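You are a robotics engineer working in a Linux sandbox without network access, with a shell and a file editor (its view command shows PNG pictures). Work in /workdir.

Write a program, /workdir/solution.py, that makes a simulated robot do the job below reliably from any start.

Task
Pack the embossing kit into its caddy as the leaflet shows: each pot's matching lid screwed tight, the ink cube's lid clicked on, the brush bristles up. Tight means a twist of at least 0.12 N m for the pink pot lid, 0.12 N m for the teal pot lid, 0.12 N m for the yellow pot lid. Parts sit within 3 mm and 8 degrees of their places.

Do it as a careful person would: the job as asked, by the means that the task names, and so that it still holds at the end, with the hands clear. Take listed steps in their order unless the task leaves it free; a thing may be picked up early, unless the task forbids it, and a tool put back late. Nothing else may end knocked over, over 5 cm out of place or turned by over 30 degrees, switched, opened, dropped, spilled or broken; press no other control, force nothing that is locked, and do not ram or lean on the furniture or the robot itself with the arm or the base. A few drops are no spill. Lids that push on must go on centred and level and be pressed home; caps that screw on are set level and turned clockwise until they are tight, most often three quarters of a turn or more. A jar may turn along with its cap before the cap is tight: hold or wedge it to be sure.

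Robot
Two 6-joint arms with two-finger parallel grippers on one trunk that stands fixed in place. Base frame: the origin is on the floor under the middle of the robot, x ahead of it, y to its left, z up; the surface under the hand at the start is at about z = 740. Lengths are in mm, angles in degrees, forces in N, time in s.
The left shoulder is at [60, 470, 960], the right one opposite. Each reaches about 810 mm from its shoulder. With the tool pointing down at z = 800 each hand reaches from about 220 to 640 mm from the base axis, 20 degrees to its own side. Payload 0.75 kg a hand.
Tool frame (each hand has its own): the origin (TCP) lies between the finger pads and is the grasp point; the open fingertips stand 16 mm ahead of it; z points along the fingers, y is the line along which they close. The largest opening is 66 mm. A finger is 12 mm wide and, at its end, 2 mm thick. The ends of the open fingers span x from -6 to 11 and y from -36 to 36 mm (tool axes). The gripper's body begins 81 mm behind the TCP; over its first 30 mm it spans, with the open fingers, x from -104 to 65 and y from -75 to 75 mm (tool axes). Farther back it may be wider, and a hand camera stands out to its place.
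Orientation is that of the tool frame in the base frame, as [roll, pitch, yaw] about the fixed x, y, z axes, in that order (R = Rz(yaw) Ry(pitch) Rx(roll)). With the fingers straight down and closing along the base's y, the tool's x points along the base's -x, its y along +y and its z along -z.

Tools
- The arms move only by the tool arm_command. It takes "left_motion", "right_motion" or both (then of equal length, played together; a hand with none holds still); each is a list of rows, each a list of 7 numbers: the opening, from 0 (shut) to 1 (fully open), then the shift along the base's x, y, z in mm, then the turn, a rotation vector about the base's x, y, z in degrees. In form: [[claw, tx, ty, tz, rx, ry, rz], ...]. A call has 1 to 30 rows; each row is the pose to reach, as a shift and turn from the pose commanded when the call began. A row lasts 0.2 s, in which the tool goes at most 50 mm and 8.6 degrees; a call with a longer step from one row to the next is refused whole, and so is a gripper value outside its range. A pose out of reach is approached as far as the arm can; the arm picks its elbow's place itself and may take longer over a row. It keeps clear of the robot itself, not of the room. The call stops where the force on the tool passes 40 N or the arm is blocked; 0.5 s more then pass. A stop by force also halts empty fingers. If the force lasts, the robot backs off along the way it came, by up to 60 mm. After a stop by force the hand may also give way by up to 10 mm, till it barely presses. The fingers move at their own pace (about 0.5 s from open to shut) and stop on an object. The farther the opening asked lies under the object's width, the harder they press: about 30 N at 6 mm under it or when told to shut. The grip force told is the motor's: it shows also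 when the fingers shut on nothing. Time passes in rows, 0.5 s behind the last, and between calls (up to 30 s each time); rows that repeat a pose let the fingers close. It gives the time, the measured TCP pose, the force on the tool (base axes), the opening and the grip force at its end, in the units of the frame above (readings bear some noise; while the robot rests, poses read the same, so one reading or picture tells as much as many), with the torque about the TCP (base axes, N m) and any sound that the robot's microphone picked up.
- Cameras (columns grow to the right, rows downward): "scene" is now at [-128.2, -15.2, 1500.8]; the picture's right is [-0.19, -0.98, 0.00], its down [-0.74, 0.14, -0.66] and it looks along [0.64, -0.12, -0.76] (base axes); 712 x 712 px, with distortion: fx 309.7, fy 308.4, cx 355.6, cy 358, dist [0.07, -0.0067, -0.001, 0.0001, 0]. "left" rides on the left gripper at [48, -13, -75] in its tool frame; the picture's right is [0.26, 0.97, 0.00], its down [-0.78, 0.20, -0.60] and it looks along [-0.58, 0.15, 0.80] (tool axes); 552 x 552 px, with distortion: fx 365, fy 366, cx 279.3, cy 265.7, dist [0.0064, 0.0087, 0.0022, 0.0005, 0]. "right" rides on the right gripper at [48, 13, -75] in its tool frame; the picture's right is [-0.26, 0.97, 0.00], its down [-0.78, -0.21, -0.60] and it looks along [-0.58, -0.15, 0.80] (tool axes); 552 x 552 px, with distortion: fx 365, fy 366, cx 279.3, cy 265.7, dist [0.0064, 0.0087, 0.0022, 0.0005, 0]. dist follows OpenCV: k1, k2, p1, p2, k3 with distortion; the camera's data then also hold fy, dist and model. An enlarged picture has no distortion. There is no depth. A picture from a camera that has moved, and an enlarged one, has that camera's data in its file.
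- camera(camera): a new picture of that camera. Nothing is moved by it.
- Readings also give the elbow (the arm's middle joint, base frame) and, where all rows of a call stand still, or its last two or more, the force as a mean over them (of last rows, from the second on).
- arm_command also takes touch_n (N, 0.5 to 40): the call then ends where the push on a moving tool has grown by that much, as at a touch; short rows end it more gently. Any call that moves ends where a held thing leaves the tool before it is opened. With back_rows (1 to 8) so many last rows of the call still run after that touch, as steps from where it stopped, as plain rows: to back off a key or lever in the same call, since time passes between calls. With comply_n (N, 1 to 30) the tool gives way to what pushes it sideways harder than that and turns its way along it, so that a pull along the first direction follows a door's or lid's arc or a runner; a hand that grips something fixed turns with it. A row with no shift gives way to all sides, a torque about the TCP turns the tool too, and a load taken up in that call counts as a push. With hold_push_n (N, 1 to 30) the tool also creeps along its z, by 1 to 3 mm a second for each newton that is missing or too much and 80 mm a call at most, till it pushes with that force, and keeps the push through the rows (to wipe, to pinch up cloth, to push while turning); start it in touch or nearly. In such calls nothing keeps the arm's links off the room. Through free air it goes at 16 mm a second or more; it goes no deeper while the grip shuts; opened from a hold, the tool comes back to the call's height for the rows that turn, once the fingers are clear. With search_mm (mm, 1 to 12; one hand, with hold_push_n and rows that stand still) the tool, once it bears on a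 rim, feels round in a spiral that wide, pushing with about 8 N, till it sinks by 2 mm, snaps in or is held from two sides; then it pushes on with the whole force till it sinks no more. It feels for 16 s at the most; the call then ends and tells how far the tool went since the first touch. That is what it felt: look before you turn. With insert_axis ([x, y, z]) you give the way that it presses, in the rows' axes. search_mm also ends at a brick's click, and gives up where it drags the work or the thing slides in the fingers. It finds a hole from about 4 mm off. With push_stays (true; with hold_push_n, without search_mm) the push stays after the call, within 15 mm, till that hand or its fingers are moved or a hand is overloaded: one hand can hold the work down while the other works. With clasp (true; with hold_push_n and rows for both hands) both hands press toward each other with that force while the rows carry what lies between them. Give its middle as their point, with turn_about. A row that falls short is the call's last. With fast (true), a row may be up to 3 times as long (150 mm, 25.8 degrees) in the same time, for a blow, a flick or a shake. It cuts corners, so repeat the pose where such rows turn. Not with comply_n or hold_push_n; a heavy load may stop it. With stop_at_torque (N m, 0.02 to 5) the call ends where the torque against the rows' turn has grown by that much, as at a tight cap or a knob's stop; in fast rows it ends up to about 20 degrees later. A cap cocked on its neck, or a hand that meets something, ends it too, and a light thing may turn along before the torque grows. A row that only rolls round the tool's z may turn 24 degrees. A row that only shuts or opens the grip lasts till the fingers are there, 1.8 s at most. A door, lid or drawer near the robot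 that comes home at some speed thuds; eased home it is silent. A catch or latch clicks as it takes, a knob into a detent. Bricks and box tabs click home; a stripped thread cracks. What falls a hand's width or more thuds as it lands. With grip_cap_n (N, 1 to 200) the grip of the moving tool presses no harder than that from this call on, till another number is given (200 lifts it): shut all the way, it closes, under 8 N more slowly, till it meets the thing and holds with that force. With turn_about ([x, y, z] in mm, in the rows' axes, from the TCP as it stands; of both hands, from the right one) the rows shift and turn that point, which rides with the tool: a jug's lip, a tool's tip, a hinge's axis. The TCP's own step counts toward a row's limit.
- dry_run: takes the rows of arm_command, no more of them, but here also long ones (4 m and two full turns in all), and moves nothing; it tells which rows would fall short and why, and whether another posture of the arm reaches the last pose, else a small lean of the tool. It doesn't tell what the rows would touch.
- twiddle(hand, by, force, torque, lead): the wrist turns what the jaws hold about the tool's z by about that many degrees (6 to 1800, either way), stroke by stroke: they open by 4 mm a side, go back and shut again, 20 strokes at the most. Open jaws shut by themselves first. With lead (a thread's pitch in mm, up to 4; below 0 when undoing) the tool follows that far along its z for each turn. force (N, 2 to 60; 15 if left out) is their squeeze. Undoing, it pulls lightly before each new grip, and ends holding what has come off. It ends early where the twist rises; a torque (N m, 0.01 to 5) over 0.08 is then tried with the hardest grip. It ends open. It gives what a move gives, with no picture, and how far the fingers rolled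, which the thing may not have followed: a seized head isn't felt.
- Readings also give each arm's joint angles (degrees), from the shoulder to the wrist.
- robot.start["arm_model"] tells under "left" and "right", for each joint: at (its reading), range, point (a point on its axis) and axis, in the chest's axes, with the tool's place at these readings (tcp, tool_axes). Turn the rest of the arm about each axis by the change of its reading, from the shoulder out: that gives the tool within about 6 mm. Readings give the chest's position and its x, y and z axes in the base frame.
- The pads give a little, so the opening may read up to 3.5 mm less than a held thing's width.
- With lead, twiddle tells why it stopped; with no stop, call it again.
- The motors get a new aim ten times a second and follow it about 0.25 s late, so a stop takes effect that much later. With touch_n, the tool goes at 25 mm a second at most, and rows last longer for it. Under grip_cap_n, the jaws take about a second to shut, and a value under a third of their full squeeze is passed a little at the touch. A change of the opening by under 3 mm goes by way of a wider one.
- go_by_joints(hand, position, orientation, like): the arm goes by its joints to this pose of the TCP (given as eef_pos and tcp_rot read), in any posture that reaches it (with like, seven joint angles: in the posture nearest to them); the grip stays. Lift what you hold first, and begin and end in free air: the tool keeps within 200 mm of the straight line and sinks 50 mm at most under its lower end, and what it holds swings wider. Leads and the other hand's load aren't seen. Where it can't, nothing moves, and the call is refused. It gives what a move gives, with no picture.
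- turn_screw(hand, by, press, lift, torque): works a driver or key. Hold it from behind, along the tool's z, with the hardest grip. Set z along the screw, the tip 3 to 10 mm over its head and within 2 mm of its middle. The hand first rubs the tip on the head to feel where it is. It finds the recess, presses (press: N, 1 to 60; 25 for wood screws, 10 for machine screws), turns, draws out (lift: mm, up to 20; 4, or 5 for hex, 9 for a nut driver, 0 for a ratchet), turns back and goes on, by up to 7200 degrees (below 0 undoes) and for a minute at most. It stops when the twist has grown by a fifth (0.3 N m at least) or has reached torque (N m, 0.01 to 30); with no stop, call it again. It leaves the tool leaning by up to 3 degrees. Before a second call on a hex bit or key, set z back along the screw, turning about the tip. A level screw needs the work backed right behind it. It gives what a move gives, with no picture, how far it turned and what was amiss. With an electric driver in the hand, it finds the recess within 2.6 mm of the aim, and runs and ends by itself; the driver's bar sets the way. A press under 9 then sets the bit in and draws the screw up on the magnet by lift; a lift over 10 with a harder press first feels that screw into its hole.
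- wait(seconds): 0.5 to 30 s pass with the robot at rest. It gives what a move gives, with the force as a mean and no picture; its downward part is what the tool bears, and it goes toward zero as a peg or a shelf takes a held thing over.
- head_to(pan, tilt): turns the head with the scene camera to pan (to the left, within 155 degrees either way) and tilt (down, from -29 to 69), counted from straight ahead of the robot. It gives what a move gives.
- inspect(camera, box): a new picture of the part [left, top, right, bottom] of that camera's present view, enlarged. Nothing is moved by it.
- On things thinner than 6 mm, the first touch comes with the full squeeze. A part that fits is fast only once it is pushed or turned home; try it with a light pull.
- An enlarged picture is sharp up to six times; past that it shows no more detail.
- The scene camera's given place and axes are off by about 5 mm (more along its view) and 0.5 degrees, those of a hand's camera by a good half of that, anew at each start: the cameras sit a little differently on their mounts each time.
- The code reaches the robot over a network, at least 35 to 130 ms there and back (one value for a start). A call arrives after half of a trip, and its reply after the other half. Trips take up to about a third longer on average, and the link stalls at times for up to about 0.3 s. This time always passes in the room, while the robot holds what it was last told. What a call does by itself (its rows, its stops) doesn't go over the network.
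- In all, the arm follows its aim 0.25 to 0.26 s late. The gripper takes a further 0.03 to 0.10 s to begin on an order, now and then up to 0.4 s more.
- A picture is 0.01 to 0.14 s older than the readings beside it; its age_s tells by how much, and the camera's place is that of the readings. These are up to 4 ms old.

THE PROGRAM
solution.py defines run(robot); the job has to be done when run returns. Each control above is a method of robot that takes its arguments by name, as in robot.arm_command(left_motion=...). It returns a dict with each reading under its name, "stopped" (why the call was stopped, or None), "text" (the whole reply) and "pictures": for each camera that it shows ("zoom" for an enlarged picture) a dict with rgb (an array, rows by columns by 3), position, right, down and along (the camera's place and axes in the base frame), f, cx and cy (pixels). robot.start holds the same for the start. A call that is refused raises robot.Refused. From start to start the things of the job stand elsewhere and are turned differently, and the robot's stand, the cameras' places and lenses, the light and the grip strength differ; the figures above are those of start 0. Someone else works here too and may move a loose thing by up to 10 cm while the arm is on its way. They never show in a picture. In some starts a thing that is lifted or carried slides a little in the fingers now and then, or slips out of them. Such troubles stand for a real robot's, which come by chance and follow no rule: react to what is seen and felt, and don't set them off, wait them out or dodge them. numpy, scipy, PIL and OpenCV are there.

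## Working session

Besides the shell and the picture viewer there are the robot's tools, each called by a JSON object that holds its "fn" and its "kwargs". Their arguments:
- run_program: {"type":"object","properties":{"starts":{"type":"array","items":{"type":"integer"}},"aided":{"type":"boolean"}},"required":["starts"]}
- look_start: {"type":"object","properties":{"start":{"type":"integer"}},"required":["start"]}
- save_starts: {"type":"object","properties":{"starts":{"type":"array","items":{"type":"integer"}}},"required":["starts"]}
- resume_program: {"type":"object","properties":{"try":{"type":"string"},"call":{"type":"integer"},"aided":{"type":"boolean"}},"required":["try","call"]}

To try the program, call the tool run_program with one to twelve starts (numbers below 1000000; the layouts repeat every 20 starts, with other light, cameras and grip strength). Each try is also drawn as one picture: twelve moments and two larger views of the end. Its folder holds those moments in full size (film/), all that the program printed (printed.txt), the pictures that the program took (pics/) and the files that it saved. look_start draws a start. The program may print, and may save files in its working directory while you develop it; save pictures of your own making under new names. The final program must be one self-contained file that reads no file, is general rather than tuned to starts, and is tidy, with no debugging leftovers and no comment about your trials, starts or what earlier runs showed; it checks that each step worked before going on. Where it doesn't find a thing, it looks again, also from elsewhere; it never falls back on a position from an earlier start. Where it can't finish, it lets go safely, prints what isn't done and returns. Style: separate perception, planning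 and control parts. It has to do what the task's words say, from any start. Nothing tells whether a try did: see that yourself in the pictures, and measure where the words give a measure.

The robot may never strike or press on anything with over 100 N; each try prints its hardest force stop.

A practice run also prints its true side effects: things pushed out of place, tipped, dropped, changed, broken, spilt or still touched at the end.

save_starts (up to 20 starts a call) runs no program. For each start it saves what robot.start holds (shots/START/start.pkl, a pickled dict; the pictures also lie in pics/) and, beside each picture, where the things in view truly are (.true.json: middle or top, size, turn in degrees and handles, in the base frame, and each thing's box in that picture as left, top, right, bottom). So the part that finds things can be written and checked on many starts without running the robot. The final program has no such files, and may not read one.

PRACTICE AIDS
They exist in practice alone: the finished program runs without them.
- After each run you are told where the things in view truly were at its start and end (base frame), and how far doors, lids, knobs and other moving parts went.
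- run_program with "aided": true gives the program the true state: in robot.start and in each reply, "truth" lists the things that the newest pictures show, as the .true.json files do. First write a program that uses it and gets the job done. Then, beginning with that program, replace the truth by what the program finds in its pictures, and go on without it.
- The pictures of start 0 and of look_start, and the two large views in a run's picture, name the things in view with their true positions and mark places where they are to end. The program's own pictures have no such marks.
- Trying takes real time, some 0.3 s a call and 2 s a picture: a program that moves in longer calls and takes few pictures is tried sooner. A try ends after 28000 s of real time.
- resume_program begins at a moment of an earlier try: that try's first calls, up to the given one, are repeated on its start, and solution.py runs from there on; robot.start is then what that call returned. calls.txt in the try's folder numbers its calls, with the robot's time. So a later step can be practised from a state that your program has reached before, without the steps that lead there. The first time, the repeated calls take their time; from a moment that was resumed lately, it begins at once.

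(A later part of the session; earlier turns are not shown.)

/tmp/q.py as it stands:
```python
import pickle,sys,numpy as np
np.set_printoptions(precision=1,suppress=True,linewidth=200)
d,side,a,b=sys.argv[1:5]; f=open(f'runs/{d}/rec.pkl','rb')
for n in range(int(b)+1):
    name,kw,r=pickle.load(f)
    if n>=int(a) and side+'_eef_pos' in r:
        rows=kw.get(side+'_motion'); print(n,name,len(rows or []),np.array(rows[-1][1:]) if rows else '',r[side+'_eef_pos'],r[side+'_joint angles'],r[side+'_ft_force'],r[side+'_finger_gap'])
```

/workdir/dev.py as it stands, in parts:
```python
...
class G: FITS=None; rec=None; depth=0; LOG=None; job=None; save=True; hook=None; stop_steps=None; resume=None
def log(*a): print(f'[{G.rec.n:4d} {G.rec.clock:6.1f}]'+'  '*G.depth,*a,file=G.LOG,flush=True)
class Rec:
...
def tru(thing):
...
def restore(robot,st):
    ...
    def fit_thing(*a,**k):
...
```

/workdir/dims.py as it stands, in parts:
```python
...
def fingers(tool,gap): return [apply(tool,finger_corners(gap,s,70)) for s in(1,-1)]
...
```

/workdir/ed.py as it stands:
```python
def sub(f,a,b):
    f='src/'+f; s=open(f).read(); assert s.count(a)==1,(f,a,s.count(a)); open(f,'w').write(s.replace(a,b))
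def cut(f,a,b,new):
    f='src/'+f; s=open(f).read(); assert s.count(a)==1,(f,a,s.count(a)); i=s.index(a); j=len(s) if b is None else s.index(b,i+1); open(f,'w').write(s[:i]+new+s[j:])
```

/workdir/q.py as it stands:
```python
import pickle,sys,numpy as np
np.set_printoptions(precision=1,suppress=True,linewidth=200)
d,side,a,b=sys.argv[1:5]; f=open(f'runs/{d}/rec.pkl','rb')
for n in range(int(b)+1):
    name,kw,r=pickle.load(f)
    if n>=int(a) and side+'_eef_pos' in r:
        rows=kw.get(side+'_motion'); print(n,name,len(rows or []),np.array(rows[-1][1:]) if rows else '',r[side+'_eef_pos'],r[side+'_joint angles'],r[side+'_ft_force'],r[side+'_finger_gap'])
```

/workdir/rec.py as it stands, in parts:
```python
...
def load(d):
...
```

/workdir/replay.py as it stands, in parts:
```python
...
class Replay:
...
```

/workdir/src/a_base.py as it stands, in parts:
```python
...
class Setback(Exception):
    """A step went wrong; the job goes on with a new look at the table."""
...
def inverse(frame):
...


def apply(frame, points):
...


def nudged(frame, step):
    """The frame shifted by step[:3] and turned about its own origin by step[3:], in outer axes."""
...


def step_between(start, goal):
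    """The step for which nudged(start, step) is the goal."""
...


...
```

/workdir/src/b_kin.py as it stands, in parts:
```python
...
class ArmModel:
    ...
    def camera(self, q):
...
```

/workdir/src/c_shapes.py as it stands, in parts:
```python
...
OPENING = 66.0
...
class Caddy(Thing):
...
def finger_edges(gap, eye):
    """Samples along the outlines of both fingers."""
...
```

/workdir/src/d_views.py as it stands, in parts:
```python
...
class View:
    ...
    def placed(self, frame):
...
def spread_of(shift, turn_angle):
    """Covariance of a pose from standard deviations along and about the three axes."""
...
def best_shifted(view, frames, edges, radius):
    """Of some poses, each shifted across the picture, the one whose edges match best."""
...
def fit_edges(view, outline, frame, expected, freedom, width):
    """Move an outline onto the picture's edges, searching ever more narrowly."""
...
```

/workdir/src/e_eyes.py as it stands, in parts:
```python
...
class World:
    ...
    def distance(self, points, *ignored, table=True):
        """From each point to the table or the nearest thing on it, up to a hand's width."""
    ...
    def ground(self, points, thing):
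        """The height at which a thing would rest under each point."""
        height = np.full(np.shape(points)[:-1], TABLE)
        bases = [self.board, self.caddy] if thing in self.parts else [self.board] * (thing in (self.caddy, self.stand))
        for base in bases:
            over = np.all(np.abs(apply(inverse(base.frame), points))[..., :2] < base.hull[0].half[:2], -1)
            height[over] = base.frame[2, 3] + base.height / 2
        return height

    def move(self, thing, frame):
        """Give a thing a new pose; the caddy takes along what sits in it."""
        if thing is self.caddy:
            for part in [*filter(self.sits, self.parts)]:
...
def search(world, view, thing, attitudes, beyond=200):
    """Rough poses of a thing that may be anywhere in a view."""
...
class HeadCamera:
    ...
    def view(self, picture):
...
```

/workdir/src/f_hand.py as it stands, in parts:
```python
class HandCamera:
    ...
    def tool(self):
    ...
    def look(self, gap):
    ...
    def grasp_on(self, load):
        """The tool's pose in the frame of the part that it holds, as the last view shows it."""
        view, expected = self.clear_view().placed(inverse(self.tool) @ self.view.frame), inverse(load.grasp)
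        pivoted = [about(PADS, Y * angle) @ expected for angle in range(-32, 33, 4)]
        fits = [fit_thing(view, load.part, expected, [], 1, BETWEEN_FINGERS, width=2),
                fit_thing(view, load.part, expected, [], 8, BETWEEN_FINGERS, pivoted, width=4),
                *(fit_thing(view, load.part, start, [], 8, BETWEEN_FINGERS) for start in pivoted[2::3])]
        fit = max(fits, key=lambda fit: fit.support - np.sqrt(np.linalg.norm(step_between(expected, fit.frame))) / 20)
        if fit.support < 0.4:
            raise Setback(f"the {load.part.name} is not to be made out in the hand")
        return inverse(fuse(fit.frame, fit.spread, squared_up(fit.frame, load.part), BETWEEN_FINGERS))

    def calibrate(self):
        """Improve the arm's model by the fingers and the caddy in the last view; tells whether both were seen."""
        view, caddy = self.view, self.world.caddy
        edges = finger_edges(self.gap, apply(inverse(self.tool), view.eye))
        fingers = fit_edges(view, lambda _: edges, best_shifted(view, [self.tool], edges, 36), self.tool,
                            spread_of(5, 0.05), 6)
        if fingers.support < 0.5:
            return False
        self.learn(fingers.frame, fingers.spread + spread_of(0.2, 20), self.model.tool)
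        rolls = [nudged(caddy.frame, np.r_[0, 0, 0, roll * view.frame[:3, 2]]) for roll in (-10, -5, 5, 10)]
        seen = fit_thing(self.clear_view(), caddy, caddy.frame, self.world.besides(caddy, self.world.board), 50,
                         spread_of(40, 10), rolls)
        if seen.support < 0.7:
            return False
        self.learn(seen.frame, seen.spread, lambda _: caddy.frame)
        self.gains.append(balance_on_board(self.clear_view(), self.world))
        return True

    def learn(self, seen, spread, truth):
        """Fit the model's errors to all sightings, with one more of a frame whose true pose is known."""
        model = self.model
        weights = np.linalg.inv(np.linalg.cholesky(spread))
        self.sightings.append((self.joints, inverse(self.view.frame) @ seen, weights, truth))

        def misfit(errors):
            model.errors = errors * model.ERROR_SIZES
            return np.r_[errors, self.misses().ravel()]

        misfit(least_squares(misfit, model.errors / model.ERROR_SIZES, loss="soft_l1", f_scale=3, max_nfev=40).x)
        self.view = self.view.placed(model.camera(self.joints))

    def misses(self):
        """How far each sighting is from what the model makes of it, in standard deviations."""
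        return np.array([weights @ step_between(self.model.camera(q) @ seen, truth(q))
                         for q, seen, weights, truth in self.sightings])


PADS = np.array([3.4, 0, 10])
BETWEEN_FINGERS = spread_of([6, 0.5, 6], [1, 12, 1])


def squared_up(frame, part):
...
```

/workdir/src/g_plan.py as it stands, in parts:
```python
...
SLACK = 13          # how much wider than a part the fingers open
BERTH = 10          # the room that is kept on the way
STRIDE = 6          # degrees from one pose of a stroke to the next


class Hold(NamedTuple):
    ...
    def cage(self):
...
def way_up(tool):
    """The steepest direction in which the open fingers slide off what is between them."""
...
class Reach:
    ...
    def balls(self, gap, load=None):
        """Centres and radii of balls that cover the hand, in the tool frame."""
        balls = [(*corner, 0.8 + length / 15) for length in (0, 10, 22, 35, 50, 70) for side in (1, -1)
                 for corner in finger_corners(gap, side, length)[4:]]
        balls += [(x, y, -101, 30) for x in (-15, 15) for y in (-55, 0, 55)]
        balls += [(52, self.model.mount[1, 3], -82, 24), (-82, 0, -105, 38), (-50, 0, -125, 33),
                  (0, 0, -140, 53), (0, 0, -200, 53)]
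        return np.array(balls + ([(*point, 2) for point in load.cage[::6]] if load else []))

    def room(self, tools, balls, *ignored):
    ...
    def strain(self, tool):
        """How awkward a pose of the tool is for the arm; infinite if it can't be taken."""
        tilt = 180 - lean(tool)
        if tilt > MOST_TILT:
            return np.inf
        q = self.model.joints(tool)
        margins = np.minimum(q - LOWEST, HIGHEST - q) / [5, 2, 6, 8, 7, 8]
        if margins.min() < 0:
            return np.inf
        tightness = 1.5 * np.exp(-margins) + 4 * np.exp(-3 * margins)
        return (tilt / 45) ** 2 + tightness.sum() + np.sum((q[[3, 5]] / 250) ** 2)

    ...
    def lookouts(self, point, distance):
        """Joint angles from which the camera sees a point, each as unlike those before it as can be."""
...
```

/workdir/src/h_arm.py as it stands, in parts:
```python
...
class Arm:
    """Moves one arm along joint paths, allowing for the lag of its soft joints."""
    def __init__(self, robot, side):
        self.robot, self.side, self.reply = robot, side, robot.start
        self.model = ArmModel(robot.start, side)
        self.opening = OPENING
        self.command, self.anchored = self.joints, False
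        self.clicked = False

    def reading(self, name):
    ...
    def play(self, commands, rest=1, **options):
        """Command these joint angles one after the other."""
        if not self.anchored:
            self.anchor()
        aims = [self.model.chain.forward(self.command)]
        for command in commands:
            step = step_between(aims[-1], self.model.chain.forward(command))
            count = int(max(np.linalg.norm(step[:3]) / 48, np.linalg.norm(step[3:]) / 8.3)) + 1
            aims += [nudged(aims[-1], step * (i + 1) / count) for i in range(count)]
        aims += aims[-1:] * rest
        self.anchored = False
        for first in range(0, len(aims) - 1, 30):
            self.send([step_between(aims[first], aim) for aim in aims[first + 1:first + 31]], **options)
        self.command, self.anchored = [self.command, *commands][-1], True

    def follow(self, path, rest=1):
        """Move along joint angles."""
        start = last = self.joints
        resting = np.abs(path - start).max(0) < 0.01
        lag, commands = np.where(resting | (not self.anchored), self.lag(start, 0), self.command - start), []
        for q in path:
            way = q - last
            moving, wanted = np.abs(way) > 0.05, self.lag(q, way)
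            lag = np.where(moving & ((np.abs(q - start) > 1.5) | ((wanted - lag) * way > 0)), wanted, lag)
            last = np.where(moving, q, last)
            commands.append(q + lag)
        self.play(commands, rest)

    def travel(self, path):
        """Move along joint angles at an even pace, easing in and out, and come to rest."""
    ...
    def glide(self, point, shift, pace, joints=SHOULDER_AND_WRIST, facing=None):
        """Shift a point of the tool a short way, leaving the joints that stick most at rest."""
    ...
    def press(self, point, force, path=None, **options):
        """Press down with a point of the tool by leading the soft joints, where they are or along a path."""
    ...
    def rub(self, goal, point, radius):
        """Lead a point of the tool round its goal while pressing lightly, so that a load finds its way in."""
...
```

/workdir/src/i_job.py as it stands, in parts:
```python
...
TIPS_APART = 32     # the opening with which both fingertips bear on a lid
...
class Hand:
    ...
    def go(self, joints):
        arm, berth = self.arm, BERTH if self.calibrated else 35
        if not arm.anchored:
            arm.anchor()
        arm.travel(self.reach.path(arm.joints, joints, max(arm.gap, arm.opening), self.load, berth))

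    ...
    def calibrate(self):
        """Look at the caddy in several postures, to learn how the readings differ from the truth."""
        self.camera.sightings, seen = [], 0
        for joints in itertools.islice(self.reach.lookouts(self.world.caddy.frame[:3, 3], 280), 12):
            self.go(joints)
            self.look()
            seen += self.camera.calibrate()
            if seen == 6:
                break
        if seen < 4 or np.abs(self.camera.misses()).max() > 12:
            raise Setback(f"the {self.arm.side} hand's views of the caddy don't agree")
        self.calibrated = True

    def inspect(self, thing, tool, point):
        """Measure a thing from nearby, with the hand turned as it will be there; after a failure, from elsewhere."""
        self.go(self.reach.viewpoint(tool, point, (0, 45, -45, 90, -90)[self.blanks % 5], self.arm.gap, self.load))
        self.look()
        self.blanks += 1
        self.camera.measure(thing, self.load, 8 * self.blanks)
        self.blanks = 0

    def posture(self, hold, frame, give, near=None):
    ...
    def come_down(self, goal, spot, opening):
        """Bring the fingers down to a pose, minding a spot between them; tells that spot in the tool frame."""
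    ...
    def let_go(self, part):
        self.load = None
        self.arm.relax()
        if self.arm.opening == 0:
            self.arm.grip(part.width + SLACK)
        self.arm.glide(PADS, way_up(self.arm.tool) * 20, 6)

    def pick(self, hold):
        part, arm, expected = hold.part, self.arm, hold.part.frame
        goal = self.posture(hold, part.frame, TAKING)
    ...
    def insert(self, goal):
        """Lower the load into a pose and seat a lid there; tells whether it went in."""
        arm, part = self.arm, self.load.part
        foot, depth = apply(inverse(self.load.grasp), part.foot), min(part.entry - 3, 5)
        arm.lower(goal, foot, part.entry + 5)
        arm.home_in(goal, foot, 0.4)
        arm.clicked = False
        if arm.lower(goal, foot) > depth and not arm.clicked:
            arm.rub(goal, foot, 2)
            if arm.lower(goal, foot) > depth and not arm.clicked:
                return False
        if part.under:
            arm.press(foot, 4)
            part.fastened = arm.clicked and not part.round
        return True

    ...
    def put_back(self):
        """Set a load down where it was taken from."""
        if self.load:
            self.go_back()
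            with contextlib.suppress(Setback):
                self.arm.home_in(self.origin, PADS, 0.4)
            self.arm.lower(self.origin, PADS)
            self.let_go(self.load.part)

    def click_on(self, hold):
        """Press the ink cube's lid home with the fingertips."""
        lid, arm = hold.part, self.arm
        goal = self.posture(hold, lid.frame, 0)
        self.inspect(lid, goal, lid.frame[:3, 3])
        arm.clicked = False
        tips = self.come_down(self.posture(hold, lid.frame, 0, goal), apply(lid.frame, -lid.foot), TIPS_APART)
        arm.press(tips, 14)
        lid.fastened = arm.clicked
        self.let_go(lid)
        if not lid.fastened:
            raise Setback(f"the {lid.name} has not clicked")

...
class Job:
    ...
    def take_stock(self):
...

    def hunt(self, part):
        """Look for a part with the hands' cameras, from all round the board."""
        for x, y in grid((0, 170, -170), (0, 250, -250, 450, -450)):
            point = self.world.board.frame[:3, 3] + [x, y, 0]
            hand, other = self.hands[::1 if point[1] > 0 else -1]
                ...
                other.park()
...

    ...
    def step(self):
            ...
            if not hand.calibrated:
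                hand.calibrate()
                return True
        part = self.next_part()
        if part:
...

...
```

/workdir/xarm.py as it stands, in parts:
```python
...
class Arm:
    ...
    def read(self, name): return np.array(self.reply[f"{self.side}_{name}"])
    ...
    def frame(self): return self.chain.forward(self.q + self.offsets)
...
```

```bash
cd /workdir && cat > slides.py <<'EOF'
import sys,re,glob,numpy as np
for a in sys.argv[1:]:
  for f in sorted(glob.glob(f'runs/{a}*/log.txt')):
    for l in open(f):
        m=re.search(r'\] +pick \w+ Hold\((.*)\)',l)
        if m: cur=m[1]; k=0
        m=re.search(r'^\[ *(\d+).*grasp_on change \[(.*?)\] sup (\[.*?\])(.*ERR (\[.*?\]))?',l)
        if m:
            c=np.array(m[2].split(),float); k+=1
            if np.abs(c[:3]).max()>3 or np.abs(c[3:]).max()>5: print(f.split('/')[1],m[1],cur,'look',k,c.tolist(),max(eval(m[3])),re.sub(' +',' ',m[5] or ''))
        if '!!' in l and ('between' in l or 'made out' in l): print(f.split('/')[1],re.sub(' +',' ',l.strip()))
EOF
python slides.py 042 044 045 046 047 | grep -v 045_start48
```

```text
044_start40 74 pink pot,right,pitch -20,cost 0.7 look 2 [1.4, 0.1, 4.9, 0.2, -0.3, -0.1] 0.83 [-0.5 -0.5 1.2]
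044_start40 154 yellow pot,left,pitch -50,cost 2.9 look 2 [-0.4, 0.0, 6.1, -0.1, 0.5, 0.0] 0.73 [ 1.4 -2.3 0.2]
044_start41 173 pink lid,right,pitch -20,cost 0.8 look 2 [1.2, -0.1, 4.6, 0.0, 2.3, -0.0] 0.89 [-1.2 -0.6 0.7]
044_start41 632 ink cube lid,right,pitch 10,cost 0.8 look 2 [0.0, -0.0, 4.4, 0.2, 0.7, -0.3] 0.75 [-0.3 0.1 0.3]
045_start47 100 teal pot,left,pitch -20,cost 0.8 look 2 [1.5, -0.0, 4.9, -0.9, -0.1, 0.4] 0.92 [1.3 1.1 0.6]
045_start47 610 ink cube lid,right,pitch -20,cost 1.6 look 2 [1.0, 0.0, 3.4, -0.2, -0.6, 0.3] 0.73 [ 2.7 -1.5 0.5]
045_start79 1072 brush,right,pitch -20,cost 0.7 look 1 [-0.1, 0.1, -1.0, 0.6, -5.5, -0.3] 0.86 [ 0.8 0.6 -0.4]
046_start42 785 brush,right,pitch -20,cost 0.8 look 1 [-0.3, -0.0, -1.0, 0.7, -5.1, -0.4] 0.84 [-1.2 1.4 0.5]
046_start45 757 brush,right,pitch -20,cost 0.9 look 1 [-1.1, -0.1, -0.3, 0.5, -5.4, -0.3] 0.83 [ 0.6 -0.8 0.1]
046_start46 772 ink cube lid,right,pitch -20,cost 1.0 look 2 [2.1, 0.2, -3.4, 0.0, 0.1, -0.1] 0.66 [0.1 2.6 2.3]
046_start48 965 brush,right,pitch -20,cost 0.8 look 1 [-0.4, -0.1, -2.6, 1.1, -5.5, -0.6] 0.84 [ 1. -0.7 1.6]
047_start52 [ 165 382.1] !! grasp_on the yellow pot is not to be made out in the hand
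047_start52 170 yellow pot,right,pitch 0,cost 0.1 look 2 [-0.1, -0.2, 19.0, 0.6, 0.2, -0.0] 0.89 [-0.6 -1.2 0.1]
047_start52 198 teal pot,right,pitch -20,cost 0.4 look 1 [-0.9, -0.1, 10.7, -2.3, 10.7, 1.4] 0.72 [ 3.2 -4.2 1.6]
047_start52 715 ink cube,left,pitch -20,cost 2.5 look 1 [-0.5, 0.2, 4.7, 0.2, 1.3, -0.1] 0.81 [-1.7 -3.8 -2.3]
047_start53 305 teal lid,right,pitch -20,cost 0.5 look 1 [0.3, -0.1, -4.4, 0.3, -2.1, -0.1] 0.91 [-2.3 1.4 0.7]
047_start53 803 brush,right,pitch -20,cost 0.8 look 1 [-0.5, -0.0, -3.8, 1.4, -6.2, -0.7] 0.84 [-0.5 0.9 2.9]
047_start54 145 teal pot,left,pitch -30,cost 1.3 look 2 [2.0, 0.1, 4.9, -0.0, 0.0, -0.0] 0.86 [ 1.3 -0.2 1.5]
047_start54 778 ink cube lid,right,pitch 20,cost 1.6 look 2 [-0.5, -0.0, -0.6, 0.2, -6.0, -0.5] 0.71 [0.3 0.8 1.1]
```

```bash
cd /workdir && cat > tr.py <<'EOF'
"""tr.py try a b name... : truth of things by call"""
import pickle,sys
d,a,b,*names=sys.argv[1:]; f=open(f'runs/{d}/rec.pkl','rb'); last=None
for n in range(int(b)+1):
    try: name,kw,r=pickle.load(f)
    except EOFError: break
    o=[f"{t['name']} {t['centre']} y{t['yaw']} t{t['tilt']}" for t in r.get('truth',[]) if any(x in t['name'] for x in names)]
    if n>=int(a) and o and o!=last: print(n,name,' | '.join(o).replace('.0','')); last=o
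EOF
python tr.py 047_start52 160 176 "teal powder" "yellow powder" caddy; python q.py 047_start52 right 160 172; ls runs/047_start52/pics | sed -n 60,75p
```

```text
160 arm_command kit caddy [480, -79, 760] y-90 t0 | teal powder pot [512, -79, 780] y111 t0 | yellow powder pot [365, 0, 773] y59 t0
161 arm_command kit caddy [480, -79, 760] y-90 t0 | teal powder pot [512, -79, 780] y111 t0 | yellow powder pot [365, 1, 773] y59 t0
162 arm_command kit caddy [480, -79, 760] y-90 t0 | teal powder pot [512, -79, 780] y111 t0 | yellow powder pot [366, 1, 793] y59 t0
164 arm_command kit caddy [480, -79, 760] y-90 t0 | teal powder pot [515, -79, 784] y111 t13 | yellow powder pot [527, -141, 852] y40 t1
166 arm_command kit caddy [480, -79, 760] y-90 t0 | teal powder pot [515, -79, 784] y111 t13 | yellow powder pot [367, 2, 782] y60 t1
171 arm_command kit caddy [480, -79, 760] y-90 t0 | teal powder pot [515, -79, 784] y111 t13 | yellow powder pot [528, -141, 853] y39 t0
172 camera kit caddy [480, -79, 760] y-90 t0 | teal powder pot [515, -79, 784] y111 t13 | yellow powder pot [528, -141, 852] y39 t0
173 arm_command kit caddy [480, -79, 760] y-90 t0 | teal powder pot [515, -79, 784] y111 t13 | yellow powder pot [510, -151, 797] y39 t1
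175 arm_command kit caddy [480, -79, 760] y-90 t0 | teal powder pot [515, -79, 784] y111 t13 | yellow powder pot [512, -150, 797] y39 t0
176 arm_command kit caddy [480, -79, 760] y-90 t0 | teal powder pot [515, -79, 784] y111 t13 | yellow powder pot [514, -149, 794] y39 t1
160 arm_command 2 [ 1.7  0.3 -3.  -0.  -0.4  0.2] [369.3, -0.4, 780.1] [57.1, 56.3, 0.0, 52.6, -1.3, 72.3, 4.4] [-8.3, -13.0, 3.0] 53.1
161 arm_command 4 [0. 0. 0. 0. 0. 0.] [370.2, 1.4, 780.1] [57.1, 56.3, 0.0, 52.6, -1.3, 71.8, 4.4] [-2.5, -3.2, 4.7] 38.8
162 arm_command 6 [ 2.   3.6 42.7  1.8 -1.1 -0.1] [370.4, 1.1, 800.1] [57.1, 54.3, 0.0, 52.6, -1.3, 73.4, 4.4] [9.8, 14.5, -6.4] 38.8
164 arm_command 16 [ 160.4 -147.4   57.8   -1.6    1.7  -20.8] [531.8, -139.9, 878.7] [35.3, 54.7, 0.0, 36.6, -1.1, 89.7, 2.9] [-17.3, -12.2, -3.1] 38.8
166 arm_command 16 [-161.3  147.2  -58.7    1.2   -1.4   20.8] [371.6, 2.7, 808.3] [57.1, 53.9, 0.0, 51.6, -1.5, 74.6, 4.4] [9.4, 14.4, -1.2] 38.8
171 arm_command 17 [ 161.6 -148.7   58.7   -0.5    1.6  -20.8] [532.8, -140.6, 879.3] [35.1, 54.3, 0.0, 37.2, -0.6, 89.1, 2.8] [6.1, 5.3, 3.8] 38.8
080_right.png
086_right.json
086_right.png
091_right.json
091_right.png
096_right.json
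096_right.png
098_right.json
098_right.png
102_zoom.json
102_zoom.png
103_zoom.json
103_zoom.png
104_zoom.json
104_zoom.png
106_left.json
```

```bash
cd /workdir && cat t7.py; cat > /tmp/e.py <<'EOF'
from ed import *
sub('e_eyes.py','''            height[over] = base.frame[2, 3] + base.height / 2
        return height''','''            height[over] = base.frame[2, 3] + base.height / 2
        if thing in self.parts and not thing.under and over.any():
            local = apply(inverse(self.caddy.frame), points) * [1, 1, 0]
            for hole in self.caddy.throats:
                height[hole.distance(local) < 2] = self.caddy.frame[2, 3] + Caddy.FLOOR
        return height''')
sub('g_plan.py','[5, 2, 6, 8, 7, 8]','[5, 2, 9, 8, 7, 8]')
sub('g_plan.py','''BERTH = 10          # the room that is kept on the way
''','''BERTH = 10          # the room that is kept on the way
SAG = 14            # and the further room below a load, which may slide in the fingers
''')
sub('g_plan.py','''        return np.array(balls + ([(*point, 2) for point in load.cage[::6]] if load else []))
''','''        return np.array(balls + ([(*point, 2) for point in load.cage[::6]] if load else []))
''')
sub('i_job.py','''        arm, berth = self.arm, BERTH if self.calibrated else 35
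''','''        arm, berth = self.arm, BERTH + SAG * bool(self.load) if self.calibrated else 35
''')
sub('g_plan.py','and the further room below a load','and the further room with a load')
# resting joints keep their command
sub('h_arm.py','''        self.command, self.anchored = self.joints, False
''','''        self.command, self.anchored = self.joints, False
        self.settled = np.zeros(6, bool)        # the joints whose command leaves them at rest
''')
sub('h_arm.py','''        self.anchored = False
        for first in range''','''        self.anchored = self.settled[:] = False
        for first in range''')
sub('h_arm.py','''        lag, commands = np.where(resting | (not self.anchored), self.lag(start, 0), self.command - start), []
''','''        kept = (self.settled | ~resting) & self.anchored
        lag, commands = np.where(kept, self.command - start, self.lag(start, 0)), []
''')
sub('h_arm.py','''        self.play(commands, rest)
''','''        self.play(commands, rest)
        self.settled = resting
''')
# click
sub('i_job.py','''            arm.press(foot, 4)
            part.fastened = arm.clicked and not part.round
''','''            arm.press(foot, 4)
''')
sub('i_job.py','''        self.arm.glide(PADS, way_up(self.arm.tool) * 20, 6)
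''','''        self.arm.glide(PADS, way_up(self.arm.tool) * 20, 6)
        if part is self.world.cube_lid:
            part.fastened = self.arm.clicked
''')
sub('i_job.py','''        tips = self.come_down(self.posture(hold, lid.frame, 0, goal), apply(lid.frame, -lid.foot), TIPS_APART)
        arm.press(tips, 14)
        lid.fastened = arm.clicked
''','''        goal = self.posture(hold, lid.frame, 0, goal)
        tips = self.come_down(goal, apply(lid.frame, -lid.foot), TIPS_APART)
        arm.press(tips, 14)
        if not arm.clicked:
            arm.rub(goal, tips, 2)
            arm.press(tips, 20)
''')
# grasp
sub('f_hand.py','''        fits = [fit_thing(view, load.part, expected, [], 1, BETWEEN_FINGERS, width=2),
                fit_thing(view, load.part, expected, [], 8, BETWEEN_FINGERS, pivoted, width=4),
                *(fit_thing(view, load.part, start, [], 8, BETWEEN_FINGERS) for start in pivoted[2::3])]''','''        sagged = [nudged(expected, -self.tool[2, :3] * depth) for depth in (8, 18)]
        fits = [fit_thing(view, load.part, expected, [], 1, BETWEEN_FINGERS, width=2),
                fit_thing(view, load.part, expected, [], 8, BETWEEN_FINGERS, pivoted, width=4),
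                *(fit_thing(view, load.part, start, [], 8, BETWEEN_FINGERS) for start in pivoted[2::3] + sagged)]''')
EOF
PYTHONPATH=. python /tmp/e.py; python t5.py -a 047_start52:165,191,198; python t7.py 047_start52 2>&1 | cut -c1-160 | tail -20
```

```text
"""t7.py [-v thing] try[:N,N]... : redo recorded surveys (from state_N) with the present code; prints wrong ones; crops -> v/o.png"""
import os; os.environ['OMP_NUM_THREADS']='1'
exec(open('replay.py').read()); cv2.setNumThreads(1)
from multiprocessing import Pool
G.LOG=open('/dev/null','w'); G.save=False
A=sys.argv[1:]; V=None
if A[0]=='-v': V=A[1]; A=A[2:]
C={}; Q={}; _bf=best_fit; _s=World.settle
def best_fit(w,v,th,*a,**k):
    f=_bf(w,v,th,*a,**k); Q[th.name]=f; return f
def st(self,th,f):
    raw=f.frame; f=_s(self,th,f)
    if th.name==V: print('   ',raw[:3,3],f'lean {lean(raw):.1f}',err(th,f.frame),f'sup {f.support:.2f} like {f.likeness:.2f} shown {f.shown:.2f} doubt {f.doubt:.2f} credit {f.credit:.2f} merit {f.merit:.2f}')
    return f
World.settle=st
def one(a):
    d,n=a
    if d not in C: C.clear(); C[d]=load(d)
    R=C[d]; state=pickle.load(open(f'runs/{d}/state_{n}.pkl','rb')); Q.clear()
    if any(h[-1] for h in state['hands']): return None
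    k=next((i for i in range(n+1,min(n+15,len(R))) if R[i][0]=='inspect'),None)
    if k is None: return None
    rec=Rec(Replay(R,k-1,k+2)); rec.n=k-1
    for _,_,r in R[:k]:
        for t in r.get('truth',[]): rec.truth[t['name']]=t
    job=G.job=restore(rec,state); w=job.world; v=job.head.look_closely(); job.head.look_closely=lambda:v; t0=time.time(); out=[]
    try: job.head.survey()
    except Setback as e: out.append(str(e))
    for p in w.parts:
        f=Q.get(p.name); c=in_caddy(p); ts=c is not None and np.linalg.norm((c-p.place)/[1,1,2])<3.5
        if p.frame is None or c is not None and np.linalg.norm(apply(inverse(w.caddy.frame),p.frame[:3,3])-c)>(2.8 if ts else 7) or ts!=w.sits(p) or f and f.quality<.6:
            out.append(f'{p.name} {"sits" if w.sits(p) else "NOT SITTING" if ts else ""} {err(p)} '+(f'sup {f.support:.2f} like {f.likeness:.2f} shown {f.shown:.2f} q {f.quality:.2f}' if f else ''))
    u=v.pixels(w.caddy.frame[:3,3]+Z*20).astype(int); l,t=np.maximum(u-150,0)
    c=View(dict(rgb=v.rgb[t:t+300,l:l+300],f=v.focal[0],cx=v.centre[0]-l,cy=v.centre[1]-t),v.frame); im=canvas(c,2)
    for p in w.besides(w.platform,w.board): draw(c,p,p.frame,im,w.besides(p,w.board),s=2)
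    cv2.putText(im,f'{d[:3]} {n}',(5,25),0,.8,(255,255,255),2)
    return (f'{d} {n} {time.time()-t0:.0f}s: '+'\n      '.join(out) if out else ''),cv2.resize(im,(600,600))
if __name__=='__main__':
    todo=[]
    for a in A:
        d,_,c=a.partition(':'); N=sorted(int(f.split('_')[-1][:-4]) for f in glob.glob(f'runs/{d}/state_*.pkl'))
        todo+=[(d,n) for n in N if n>0 and (not c or str(n) in c.split(',') or '-' in c and int(c.split('-')[0])<=n<=int(c.split('-')[1]))]
    with Pool(1 if V else 2) as p: res=[r for r in p.map(one,todo,4) if r]
    ims=[im for s,im in res if s or len(res)<5][:6]
    for s,_ in res:
        if s: print(s)
    print(len(res),'surveys'); n=min(len(ims),2 if len(ims)<5 else 3)
    while n and len(ims)%n: ims.append(ims[0]*0)
    if n: cv2.imwrite('v/o.png',np.vstack([np.hstack(ims[i:i+n]) for i in range(0,len(ims),n)]))
[-2.2 -9.   0.6] 047_start52 165 grasp_on yellow pot  lean 0.6/1 moved 19.0 sup [0.34, 0.4, 0.32, 0.19, 0.17, 0.88, 0.88] 0.3s
[-1.5 -9.5  0.3] 047_start52 191 measure teal pot  lean 12.8/12 moved 17.3 sup [0.92, 0.56] 0.3s
[-2.2 -9.6  1.5] 047_start52 198 grasp_on teal pot  lean 11.8/12 moved 10.8 sup [0.23, 0.4, 0.72, 0.71, 0.72, 0.73, 0.33] 0.3s
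3 fits; mean abs [1.95 5.   0.81 0.47]
20 surveys
```

```bash
cd /workdir && cat > t16.py <<'EOF'
"""t16.py try... : finger fits in the calibration pictures, from the nominal mount"""
import sys; A=sys.argv[1:]; sys.argv=['x']
exec(open('t5.py').read().split("if __name__")[0])
def two(d):
    R=load(d); st=pickle.load(open(f'runs/{d}/state_0.pkl','rb')); out={}
    for n,(name,kw,r) in enumerate(R[:90]):
        if name=='camera' and len(out.get(kw['camera'],[]))<6:
            rec=Rec(Replay(R,n-1,n)); rec.n=n-1; job=G.job=restore(rec,st); h=job.hands[kw['camera']=='right']; cam=h.camera
            cam.look(next(c[2] for c in R[n::-1] if 'left_finger_gap' in c[2])[kw['camera']+'_finger_gap']); f=cam.fit_fingers()
            out.setdefault(kw['camera'],[]).append(np.r_[apply(inverse(cam.tool),f.frame[:3,3]),f.support,n])
    s=[]
    for k,v in out.items():
        v=np.array(v); m=np.median(v,0); bad=v[np.linalg.norm((v-m)[:,:3],axis=1)>1]
        s.append(f'{d} {k} {m[:4].round(1)} minsup {v[:,3].min():.2f} {bad.round(2).tolist() if len(bad) else ""}')
    return '\n'.join(s)
if __name__=='__main__':
    ds=[x[5:] for a in A for x in sorted(glob.glob(f'runs/{a}*'))]
    with Pool(2) as p: print('\n'.join(p.map(two,ds,1)))
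EOF
cat > /tmp/e.py <<'EOF'
from ed import *
sub('f_hand.py','''    def calibrate(self):
''','''    def fit_fingers(self):
        edges = finger_edges(self.gap, apply(inverse(self.tool), self.view.eye))
        guesses = [nudged(self.tool, depth * self.view.frame[:3, 2]) for depth in DEPTHS]
        return max((fit_edges(self.view, lambda _: edges, best_shifted(self.view, [guess], edges, 42), self.tool,
                              spread_of(5, 0.05), 6) for guess in guesses), key=lambda fit: fit.support)

    def calibrate(self):
''')
cut('f_hand.py','''        view, caddy = self.view, self.world.caddy
''','''        if fingers.support''','''        view, caddy, fingers = self.view, self.world.caddy, self.fit_fingers()
''')
sub('f_hand.py','DEPTHS','(0,)')
sub('i_job.py','''            arm.press(foot, 4)
''','''            with contextlib.suppress(Setback):
                arm.press(foot, 4)
''')
EOF
PYTHONPATH=. python /tmp/e.py; grep -n "def load" -A22 rec.py tl.py | head -40; python t16.py 045 046 047 | grep '\[\['; sed -i 's/for depth in (0,)/for depth in (0, -4, 4)/' src/f_hand.py; python t16.py 045 046 047
```

```text
rec.py:7:def load(d):
rec.py-8-    out=[]; f=open(f'runs/{d}/rec.pkl','rb')
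rec.py-9-    files=sorted(glob.glob(f'runs/{d}/pics/*.png'),key=lambda p:int(p.split('/')[-1].split('_')[0]))
rec.py-10-    while True:
rec.py-11-        try: n,kw,r=pickle.load(f)
rec.py-12-        except Exception: return out
rec.py-13-        for k,p in r['pictures'].items():
rec.py-14-            if p['rgb'] is None:
rec.py-15-                fn=next((x for x in files if x.endswith(f'_{k}.png')),None)
rec.py-16-                if fn: files.remove(fn)
rec.py-17-                r['pictures'][k]=Pic(p,rgb=fn)
rec.py-18-            else: p['rgb']=cv2.imdecode(p['rgb'],1)[:,:,::-1]
rec.py-19-        out.append((n,kw,r))
045_start43 left [ 2.2 -0.4 -5.8  0.9] minsup 0.73 [[1.78, -0.67, -4.37, 0.73, 31.0]]
046_start45 right [ 3.1  2.9 -0.3  1. ] minsup 0.51 [[0.75, 4.14, 5.68, 0.51, 43.0]]
047_start45 right [ 3.1  2.9 -0.3  1. ] minsup 0.51 [[0.89, 4.07, 5.28, 0.51, 43.0]]
045_start43 left [ 2.2 -0.4 -5.8  0.9] minsup 0.92 
045_start43 right [ 3.6  2.3 -3.6  1. ] minsup 0.94 
045_start47 left [ 3.3  0.9 -3.6  1. ] minsup 0.69 
045_start47 right [ 3.   4.5 -6.4  1. ] minsup 0.77 
045_start48 left [-1.2  2.4  0.5  0.9] minsup 0.72 
045_start48 right [-2.2 -0.5  4.7  1. ] minsup 0.81 
045_start57 left [ 1.9  2.1 -1.7  1. ] minsup 0.80 
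045_start57 right [ 4.3  1.4 -0.2  1. ] minsup 0.92 
045_start79 left [-0.3  0.1  2.4  1. ] minsup 0.94 
045_start79 right [ 1.   0.4 -0.1  1. ] minsup 0.84 
046_start42 left [ 0.4 -1.1  1.   1. ] minsup 0.94 
046_start42 right [ 0.7 -0.6 -2.4  1. ] minsup 0.90 
046_start43 left [ 2.2 -0.4 -5.8  1. ] minsup 0.93 
046_start43 right [ 3.6  2.3 -3.6  0.9] minsup 0.76 
046_start44 left [-0.1 -0.3 -1.7  0.9] minsup 0.78 
046_start44 right [ 3.2  1.8 -4.6  1. ] minsup 0.75 
046_start45 left [-0.4 -2.4 -0.8  1. ] minsup 0.86 
046_start45 right [ 3.1  2.9 -0.3  1. ] minsup 0.51 [[0.75, 4.14, 5.68, 0.51, 43.0]]
046_start46 left [-1.1  0.7 -1.6  1. ] minsup 0.96 
046_start46 right [-0.8  0.8  4.2  1. ] minsup 0.86 
046_start48 left [-1.2  2.4  0.5  0.9] minsup 0.77 
046_start48 right [-2.2 -0.5  4.7  1. ] minsup 0.92 
047_start45 left [-0.4 -2.4 -0.9  1. ] minsup 0.86 
047_start45 right [ 3.1  2.9 -0.3  1. ] minsup 0.51 [[0.89, 4.07, 5.28, 0.51, 43.0]]
047_start51 left [-1.7 -1.6  0.7  1. ] minsup 0.90 
047_start51 right [ 1.3  0.3 -1.   1. ] minsup 0.81 
047_start52 left [-3.4  1.1  4.1  1. ] minsup 0.90 
047_start52 right [ 3.5 -0.5 -2.2  1. ] minsup 0.94 
047_start53 left [ 2.  -1.5 -1.   1. ] minsup 0.81 
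047_start53 right [ 0.9 -0.8 -4.   0.9] minsup 0.70 
047_start54 left [ 0.7  0.2 -3.7  0.9] minsup 0.66 
047_start54 right [-1.4  0.6 -1.9  1. ] minsup 0.93 
047_start55 left [ 2.5 -2.1  2.5  1. ] minsup 0.86 
047_start55 right [-2.2 -2.3  2.5  1. ] minsup 0.69 
047_start58 left [ 2.9 -1.4  0.1  1. ] minsup 0.74 
047_start58 right [1.4 0.4 3.5 0.9] minsup 0.72 
```

```bash
cd /workdir && cat > /tmp/e.py <<'EOF'
from ed import *
sub('f_hand.py','if fingers.support < 0.5:','if fingers.support < 0.6:')
cut('f_hand.py','''    def learn(self''','''    def misses(''','''    def learn(self, seen, spread, truth):
        """Take in one more sighting of a frame whose true pose is known."""
        weights = np.linalg.inv(np.linalg.cholesky(spread))
        self.sightings.append((self.joints, inverse(self.view.frame) @ seen, weights, truth))
        self.refit()
        self.view = self.view.placed(self.model.camera(self.joints))

    def refit(self):
        model = self.model

        def misfit(errors):
            model.errors = errors * model.ERROR_SIZES
            return np.r_[errors, self.misses().ravel()]

        misfit(least_squares(misfit, model.errors / model.ERROR_SIZES, loss="soft_l1", f_scale=3, max_nfev=40).x)

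    def agreeing(self):
        """Keep only the sightings that agree with the model; tells their number."""
        self.sightings = [seen for seen, miss in zip(self.sightings, self.misses()) if np.abs(miss).max() < 6]
        self.refit()
        return len(self.sightings)

''')
cut('i_job.py','''        self.camera.sightings, seen = [], 0''','''    def inspect(''','''        self.camera.sightings, seen = [], 0
        self.camera.refit()
        for joints in itertools.islice(self.reach.lookouts(self.world.caddy.frame[:3, 3], 280), 12):
            self.go(joints)
            self.look()
            seen += self.camera.calibrate()
            if seen == 6:
                break
        if seen - self.camera.drop_outliers() < 4:
            raise Setback(f"the {self.arm.side} hand's views of the caddy don't agree")

''')
cut('f_hand.py','''    def agreeing(self''','''    def misses(''','''    def drop_outliers(self):
        """Forget the sightings that disagree with the rest; tells their number."""
        agree = [np.abs(miss).max() < 6 for miss in self.misses()]
        self.sightings = [*itertools.compress(self.sightings, agree)]
        self.refit()
        return agree.count(False)

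''')
sub('f_hand.py','''    def refit(self):
''','''    def refit(self):
        """Fit the model's errors to all sightings."""
''')
sub('i_job.py','''                hand.calibrate()
                return True
''','''                self.calibrate(hand)
''')
sub('i_job.py','''    def hunt(self, part):''','''    def calibrate(self, hand):
        before = self.world.caddy.frame
        hand.calibrate()
        self.take_stock()
        if np.linalg.norm(step_between(before, self.world.caddy.frame)) > 2:
            raise Setback(f"the caddy has moved while the {hand.arm.side} hand looked at it")
        hand.calibrated = True

    def hunt(self, part):''')
EOF
PYTHONPATH=. python /tmp/e.py; grep -h "= calibrate" runs/04[4-7]*/log.txt | sed 's/.*worst \([0-9.]*\).*/\1/' | sort -rn | uniq | head -40 | tr '\n' ' '; grep -c "calibrate False" runs/04[4-7]*/log.txt | grep -v ":0"; cat build.py; ls x
```

```text
252.8 121.4 15.4 15.3 15.0 14.7 12.8 9.0 8.9 8.7 7.2 3.6 2.7 2.6 2.5 2.4 2.3 2.2 2.1 2.0 1.9 1.8 1.7 1.6 1.5 1.4 1.3 1.2 1.1 1.0 0.9 0.8 0.7 0.6 0.5 0.4 0.3 0.2 0.1 runs/047_start45/log.txt:1
runs/047_start54/log.txt:4
"""build.py final | dev [steps=N] [resume=TRY:CALL] [extra=file]"""
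import sys,glob,base64
s=''.join(open(f).read() for f in sorted(glob.glob('src/*.py')))
if sys.argv[1]=='dev':
    s+=open('dev.py').read()
    for a in sys.argv[2:]:
        k,v=a.split('=')
        if k=='steps': s+=f'G.stop_steps={v}\n'
        if k=='resume':
            t,c=v.split(':'); s+=f'G.resume={base64.b64encode(open(f"runs/{t}/state_{c}.pkl","rb").read())!r}\n'
        if k=='extra': s+=open(v).read()
compile(s,'solution.py','exec'); open('solution.py','w').write(s); print(len(s.splitlines()),'lines')
e1.py
e2.py
e3.py
e4.py
e4a.py
e5.py
e6.py
e6a.py
e7.py
e7a.py
e8.py
s0.py
w20.pkl
w21.pkl
w22.pkl
w23.pkl
w24.pkl
w25.pkl
w26.pkl
w27.pkl
w28.pkl
w29.pkl
w30.pkl
w31.pkl
w32.pkl
w33.pkl
w34.pkl
w35.pkl
w36.pkl
w37.pkl
w38.pkl
w39.pkl
```

```bash
cd /workdir && cat > x/fault.py <<'EOF'

# ---- fault injection: the fingers open for a moment while a part is carried
_send=Arm.send; _F={'rng':None,'plan':{}}; P_DROP=0.4
def _send2(self,steps,**options):
    if _F['rng'] is None: _F['rng']=np.random.default_rng(int(abs(self.robot.start['pictures']['scene']['position'][0])*10)+globals().get('SEED',0))
    rng=_F['rng']; hand=next(h for h in G.job.hands if h.arm is self)
    if hand.load and self.opening==0:
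        part=hand.load.part
        if part not in _F['plan']: _F['plan'][part]=int(rng.choice([1,2,2,2,3])) if rng.random()<globals().get('P_OF',{}).get(part.name,P_DROP) else 0
        _F['plan'][part]-=1
        if _F['plan'][part]==0:
            k=int(rng.integers(len(steps)//4,max(len(steps)-2,len(steps)//4+1)))
            rows=[[min((part.width+8)/OPENING,1) if k<=i<k+3 and i<len(steps)-1 else 0.0,*map(float,s)] for i,s in enumerate(steps)]
            self.reply=self.robot.arm_command(**{f'{self.side}_motion':rows},**options)
            log('!! INJECTED drop of',part.name,'row',k,'of',len(steps),tru(part)); print('injected',part.name)
            if self.reply['stopped']: raise Setback(self.reply['stopped'])
            return
    return _send(self,steps,**options)
Arm.send=_send2
EOF
python build.py dev extra=x/fault.py && python t5.py 047_start53 047_start54 | cut -c1-170
```

```text
2059 lines
[ 0.5 -0.2  2.1] 047_start53 803 grasp_on brush  lean 6.3/1 moved 3.8 sup [0.84, 0.73, 0.73, 0.73, 0.73, 0.76, 0.59] 0.2s
[-1.   0.1  0.9] 047_start54 778 grasp_on ink cube lid  lean 6.0/1 moved 0.7 sup [0.71, 0.7, 0.69, 0.68, 0.34, 0.7, 0.71] 0.3s
157 fits; mean abs [0.57 0.48 0.53 0.34]
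```

```bash
cd /workdir && for f in runs/04[67]*/log.txt; do echo "== $f"; sed -n '/carry  brush/,$p' $f | grep "pick\|grasp_on\|lower ()\|!!\|press" | tr -s ' ' | sed 's/sup \[[^]]*\]//; s/^\[ *\([0-9]*\) [0-9.]*\]/\1/; s/at \[[^]]*\]//; s/turn.*//; s/([0-9.]*s)//' | cut -c1-130; done | head -110
```

```text
== runs/046_start42/log.txt
772 pick right Hold(brush,right,pitch -20,cost 0.8)
782 = lower () left -0.5 miss [-0.93 -0.26 -0.48] 
785 = grasp_on change [-0.3 -0. -1. 0.7 -5.1 -0.4]   lean 5.2 ERR [-1.2 1.4 0.5] tilt 1 
788 = grasp_on change [ 0.6 0.1 0.6 -0.7 3.8 0.1]   lean 4.0 ERR [-1. -0.2 -0.1] tilt 6 
790 = grasp_on change [-0.1 -0. 0.2 -0.1 -0.1 0. ]   lean 0.2 ERR [-0.5 -0.6 -0.1] tilt 2 
799 = lower () left 0.3 miss [-0.23 -0.2 0.28] 
== runs/046_start43/log.txt
682 pick right Hold(brush,right,pitch -40,cost 2.6)
692 = lower () left -0.3 miss [-0.4 0.26 -0.34] 
695 = grasp_on change [ 0.4 -0. -1.7 0.1 -0.8 -0.1]   lean 0.7 ERR [ 0.2 -3. 1.3] tilt 1 
697 = grasp_on change [ 0.2 0. -0.1 -0.1 0.2 0.1]   lean 0.2 ERR [0.1 0.9 0. ] tilt 1 
699 = grasp_on change [ 0. 0. 0.1 -0. 0.1 0. ]   lean 0.4 ERR [ 0.5 0.7 -1. ] tilt 1 
710 = lower () left -0.8 miss [-0.17 -0.75 -0.84] 
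== runs/046_start44/log.txt
765 pick right Hold(brush,right,pitch -20,cost 0.8)
773 = lower () left -0.3 miss [-0.72 -0.52 -0.32] 
776 = grasp_on change [-0.2 0.1 1.8 -0.2 0.5 0. ]   lean 1.1 ERR [ 1. 0.3 -1.6] tilt 1 
778 = grasp_on change [ 0.3 -0. -2. -0. -2. 0.1]   lean 1.8 ERR [-0.4 -0.7 -0.5] tilt 0 
780 = grasp_on change [ 0.1 0. -0.4 0. -0.4 0.1]   lean 0.4 ERR [ 0.4 -1.1 1.2] tilt 2 
788 = lower () left 0.7 miss [0.89 1.09 0.75] 
== runs/046_start45/log.txt
745 pick right Hold(brush,right,pitch -20,cost 0.9)
754 = lower () left -0.5 miss [-0.16 0.27 -0.46] 
757 = grasp_on change [-1.1 -0.1 -0.3 0.5 -5.4 -0.3]   lean 5.7 ERR [ 0.6 -0.8 0.1] tilt 1 
759 = grasp_on change [ 0.8 0.2 0.4 -0.6 4.3 0.1]   lean 4.4 ERR [-0.3 0.1 -0.3] tilt 6 
761 = grasp_on change [-0.2 -0. 0.1 0.2 -0.5 -0.1]   lean 0.2 ERR [ 0.3 0.5 -1.1] tilt 2 
769 = lower () left -0.4 miss [-0.44 -0.16 -0.39] 
== runs/046_start46/log.txt
808 pick right Hold(brush,right,pitch -30,cost 1.2)
817 = lower () left 0.4 miss [1.43 0.47 0.44] 
820 = grasp_on change [ 0.6 -0.3 -0.2 0.5 0.1 -0.2]   lean 0.7 ERR [-0.4 0.1 -1.4] tilt 1 
823 = grasp_on change [-0.3 0.1 -0.2 -0.1 -2.3 0.1]   lean 2.2 ERR [-1. 0.1 0.2] tilt 1 
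825 = grasp_on change [-0.2 0.1 -1.8 0.4 -3.9 -0.2]   lean 3.3 ERR [-0.5 1.7 2. ] tilt 2 
827 = grasp_on change [ 0.1 0. 0. -0.2 0.5 0.1]   lean 0.8 ERR [-1.2 2.1 1.2] tilt 6 
835 = lower () left 1.6 miss [1.76 1.9 1.58] 
== runs/046_start48/log.txt
954 pick right Hold(brush,right,pitch -20,cost 0.8)
962 = lower () left 0.6 miss [ 2.45 -0.02 0.55] 
965 = grasp_on change [-0.4 -0.1 -2.6 1.1 -5.5 -0.6]   lean 6.6 ERR [ 1. -0.7 1.6] tilt 0 
967 = grasp_on change [ 0.5 -0. 1.7 -0.7 4.8 0.2]   lean 4.9 ERR [1.3 0.1 0.3] tilt 7 
969 = grasp_on change [-0.1 -0. 0.1 -0. -0.1 0. ]   lean 0.3 ERR [0.4 0.3 0.2] tilt 2 
978 = lower () left 0.6 miss [ 0.44 -0.14 0.64] 
== runs/047_start45/log.txt
637 pick right Hold(brush,right,pitch -20,cost 0.9)
650 = lower () left -0.4 miss [ 0.44 0.1 -0.45] 
653 = grasp_on change [ 0.8 0. -1.3 0.4 -1.1 -0.2]   lean 1.3 ERR [ 1.3 -0.7 1. ] tilt 1 
655 = grasp_on change [-0.2 0. 0.7 0.1 0.2 -0. ]   lean 0.4 ERR [-0.5 0.3 -0.6] tilt 2 
657 = grasp_on change [-0.2 -0. 0.4 0. -0.1 -0. ]   lean 0.1 ERR [-0.3 1.1 -1.6] tilt 1 
668 = lower () left 0.0 miss [-0.07 0.25 0.03] 
== runs/047_start51/log.txt
932 pick right Hold(brush,right,pitch -20,cost 0.7)
941 = lower () left -0.1 miss [-0.37 -0.41 -0.1 ] 
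944 = grasp_on change [ 0. 0. 0.7 -0.2 1.3 0.1]   lean 1.3 ERR [ 0.5 1.6 -1.1] tilt 0 
946 = grasp_on change [ 0. -0. -1.5 0.2 -2.6 -0.1]   lean 2.3 ERR [ 0.3 -0.3 -0.3] tilt 1 
948 = grasp_on change [-0. -0. -0.1 0.1 -0.4 -0.1]   lean 0.4 ERR [ 0.2 -0.3 -0.3] tilt 2 
956 = lower () left 0.2 miss [0.66 0.12 0.16] 
== runs/047_start52/log.txt
815 pick right Hold(brush,right,pitch -20,cost 0.8)
825 = lower () left -2.1 miss [-1.31 -0.83 -2.05] 
828 = grasp_on change [-0.2 0.1 0.8 -0.7 0.9 0.3]   lean 1.0 ERR [ 0.8 -1.8 -1.3] tilt 1 
830 = grasp_on change [ 0.2 -0. -0.4 -0.4 0.1 -0. ]   lean 0.5 ERR [-0.1 -1.2 -1.9] tilt 1 
832 = grasp_on change [-0.4 -0.1 -0.6 0.4 -3.2 -0.1]   lean 3.1 ERR [ 0.3 -0.6 -1.2] tilt 1 
834 = grasp_on change [-0.1 -0. 0.4 0.2 0.2 -0. ]   lean 0.7 ERR [-0.1 -0.3 -1. ] tilt 2 
841 = lower () left -0.2 miss [ 0.23 -0.2 -0.15] 
== runs/047_start53/log.txt
785 pick right Hold(brush,right,pitch -20,cost 0.8)
800 = lower () left -0.3 miss [ 0.84 0.56 -0.29] 
803 = grasp_on change [-0.5 -0. -3.8 1.4 -6.2 -0.7]   lean 6.3 ERR [-0.5 0.9 2.9] tilt 1 
805 = grasp_on change [ 0.6 0.1 1.2 -0.8 4.1 0.2]   lean 4.4 ERR [-0.9 0.6 2. ] tilt 6 
807 = grasp_on change [-0. -0. -0. -0.1 -0.3 0. ]   lean 0.2 ERR [-1.3 1.3 2.4] tilt 2 
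813 = lower () left 2.0 miss [1.22 1.81 2.03] 
== runs/047_start54/log.txt
817 pick right Hold(brush,right,pitch -40,cost 2.2)
827 = lower () left -1.4 miss [-0.72 0.04 -1.44] 
830 = grasp_on change [-0.1 0.1 -0. -0.2 -1.2 0.2]   lean 1.2 ERR [-2.8 -1.7 -1.3] tilt 0 
833 = grasp_on change [ 0.6 0.1 -1.7 -0.1 -1.2 0. ]   lean 1.2 ERR [-0.9 0.3 0.2] tilt 1 
835 = grasp_on change [ 0.3 -0. 0.6 -0.3 2.6 0.1]   lean 3.4 ERR [-1. 1.1 -0. ] tilt 3 
841 = lower () left -0.1 miss [ 0.12 -0.12 -0.12] 
== runs/047_start55/log.txt
665 pick right Hold(brush,right,pitch -20,cost 0.9)
677 = lower () left -0.2 miss [-0.09 -1.31 -0.16] 
680 = grasp_on change [ 0.4 -0.1 -1.3 0.6 -1.3 -0.2]   lean 1.8 ERR [ 1.1 1.6 -0.5] tilt 0 
682 = grasp_on change [-0. 0. 0.1 -0. -0. 0. ]   lean 0.1 ERR [ 1.2 0.2 -0.3] tilt 2 
684 = grasp_on change [ 0. 0. -0.2 -0. -0.3 0. ]   lean 0.3 ERR [2.1 0.7 0. ] tilt 2 
698 = lower () left 0.6 miss [ 0.1 -0.03 0.61] 
== runs/047_start58/log.txt
736 pick right Hold(brush,right,pitch -20,cost 0.8)
754 = lower () left 0.4 miss [0.32 0.42 0.37] 
757 = grasp_on change [ 0.1 0.2 0.7 -0.7 1. 0.3]   lean 3.7 ERR [ 0.9 -0.9 -1.8] tilt 4 
759 = grasp_on change [ 0.1 0. -0.9 -0.1 -1. 0. ]   lean 1.0 ERR [ 0.6 -0.3 -1.1] tilt 2 
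761 = grasp_on change [-0.1 0. -1.3 0.4 -2.5 -0.2]   lean 2.2 ERR [ 0.2 -0.2 -0.7] tilt 0 
763 = grasp_on change [-0. 0. -1.3 0.3 -2.1 -0.1]   lean 2.1 ERR [-0.6 -1. 0.7] tilt 2 
778 = lower () left 1.2 miss [1.44 0.58 1.25] 
```

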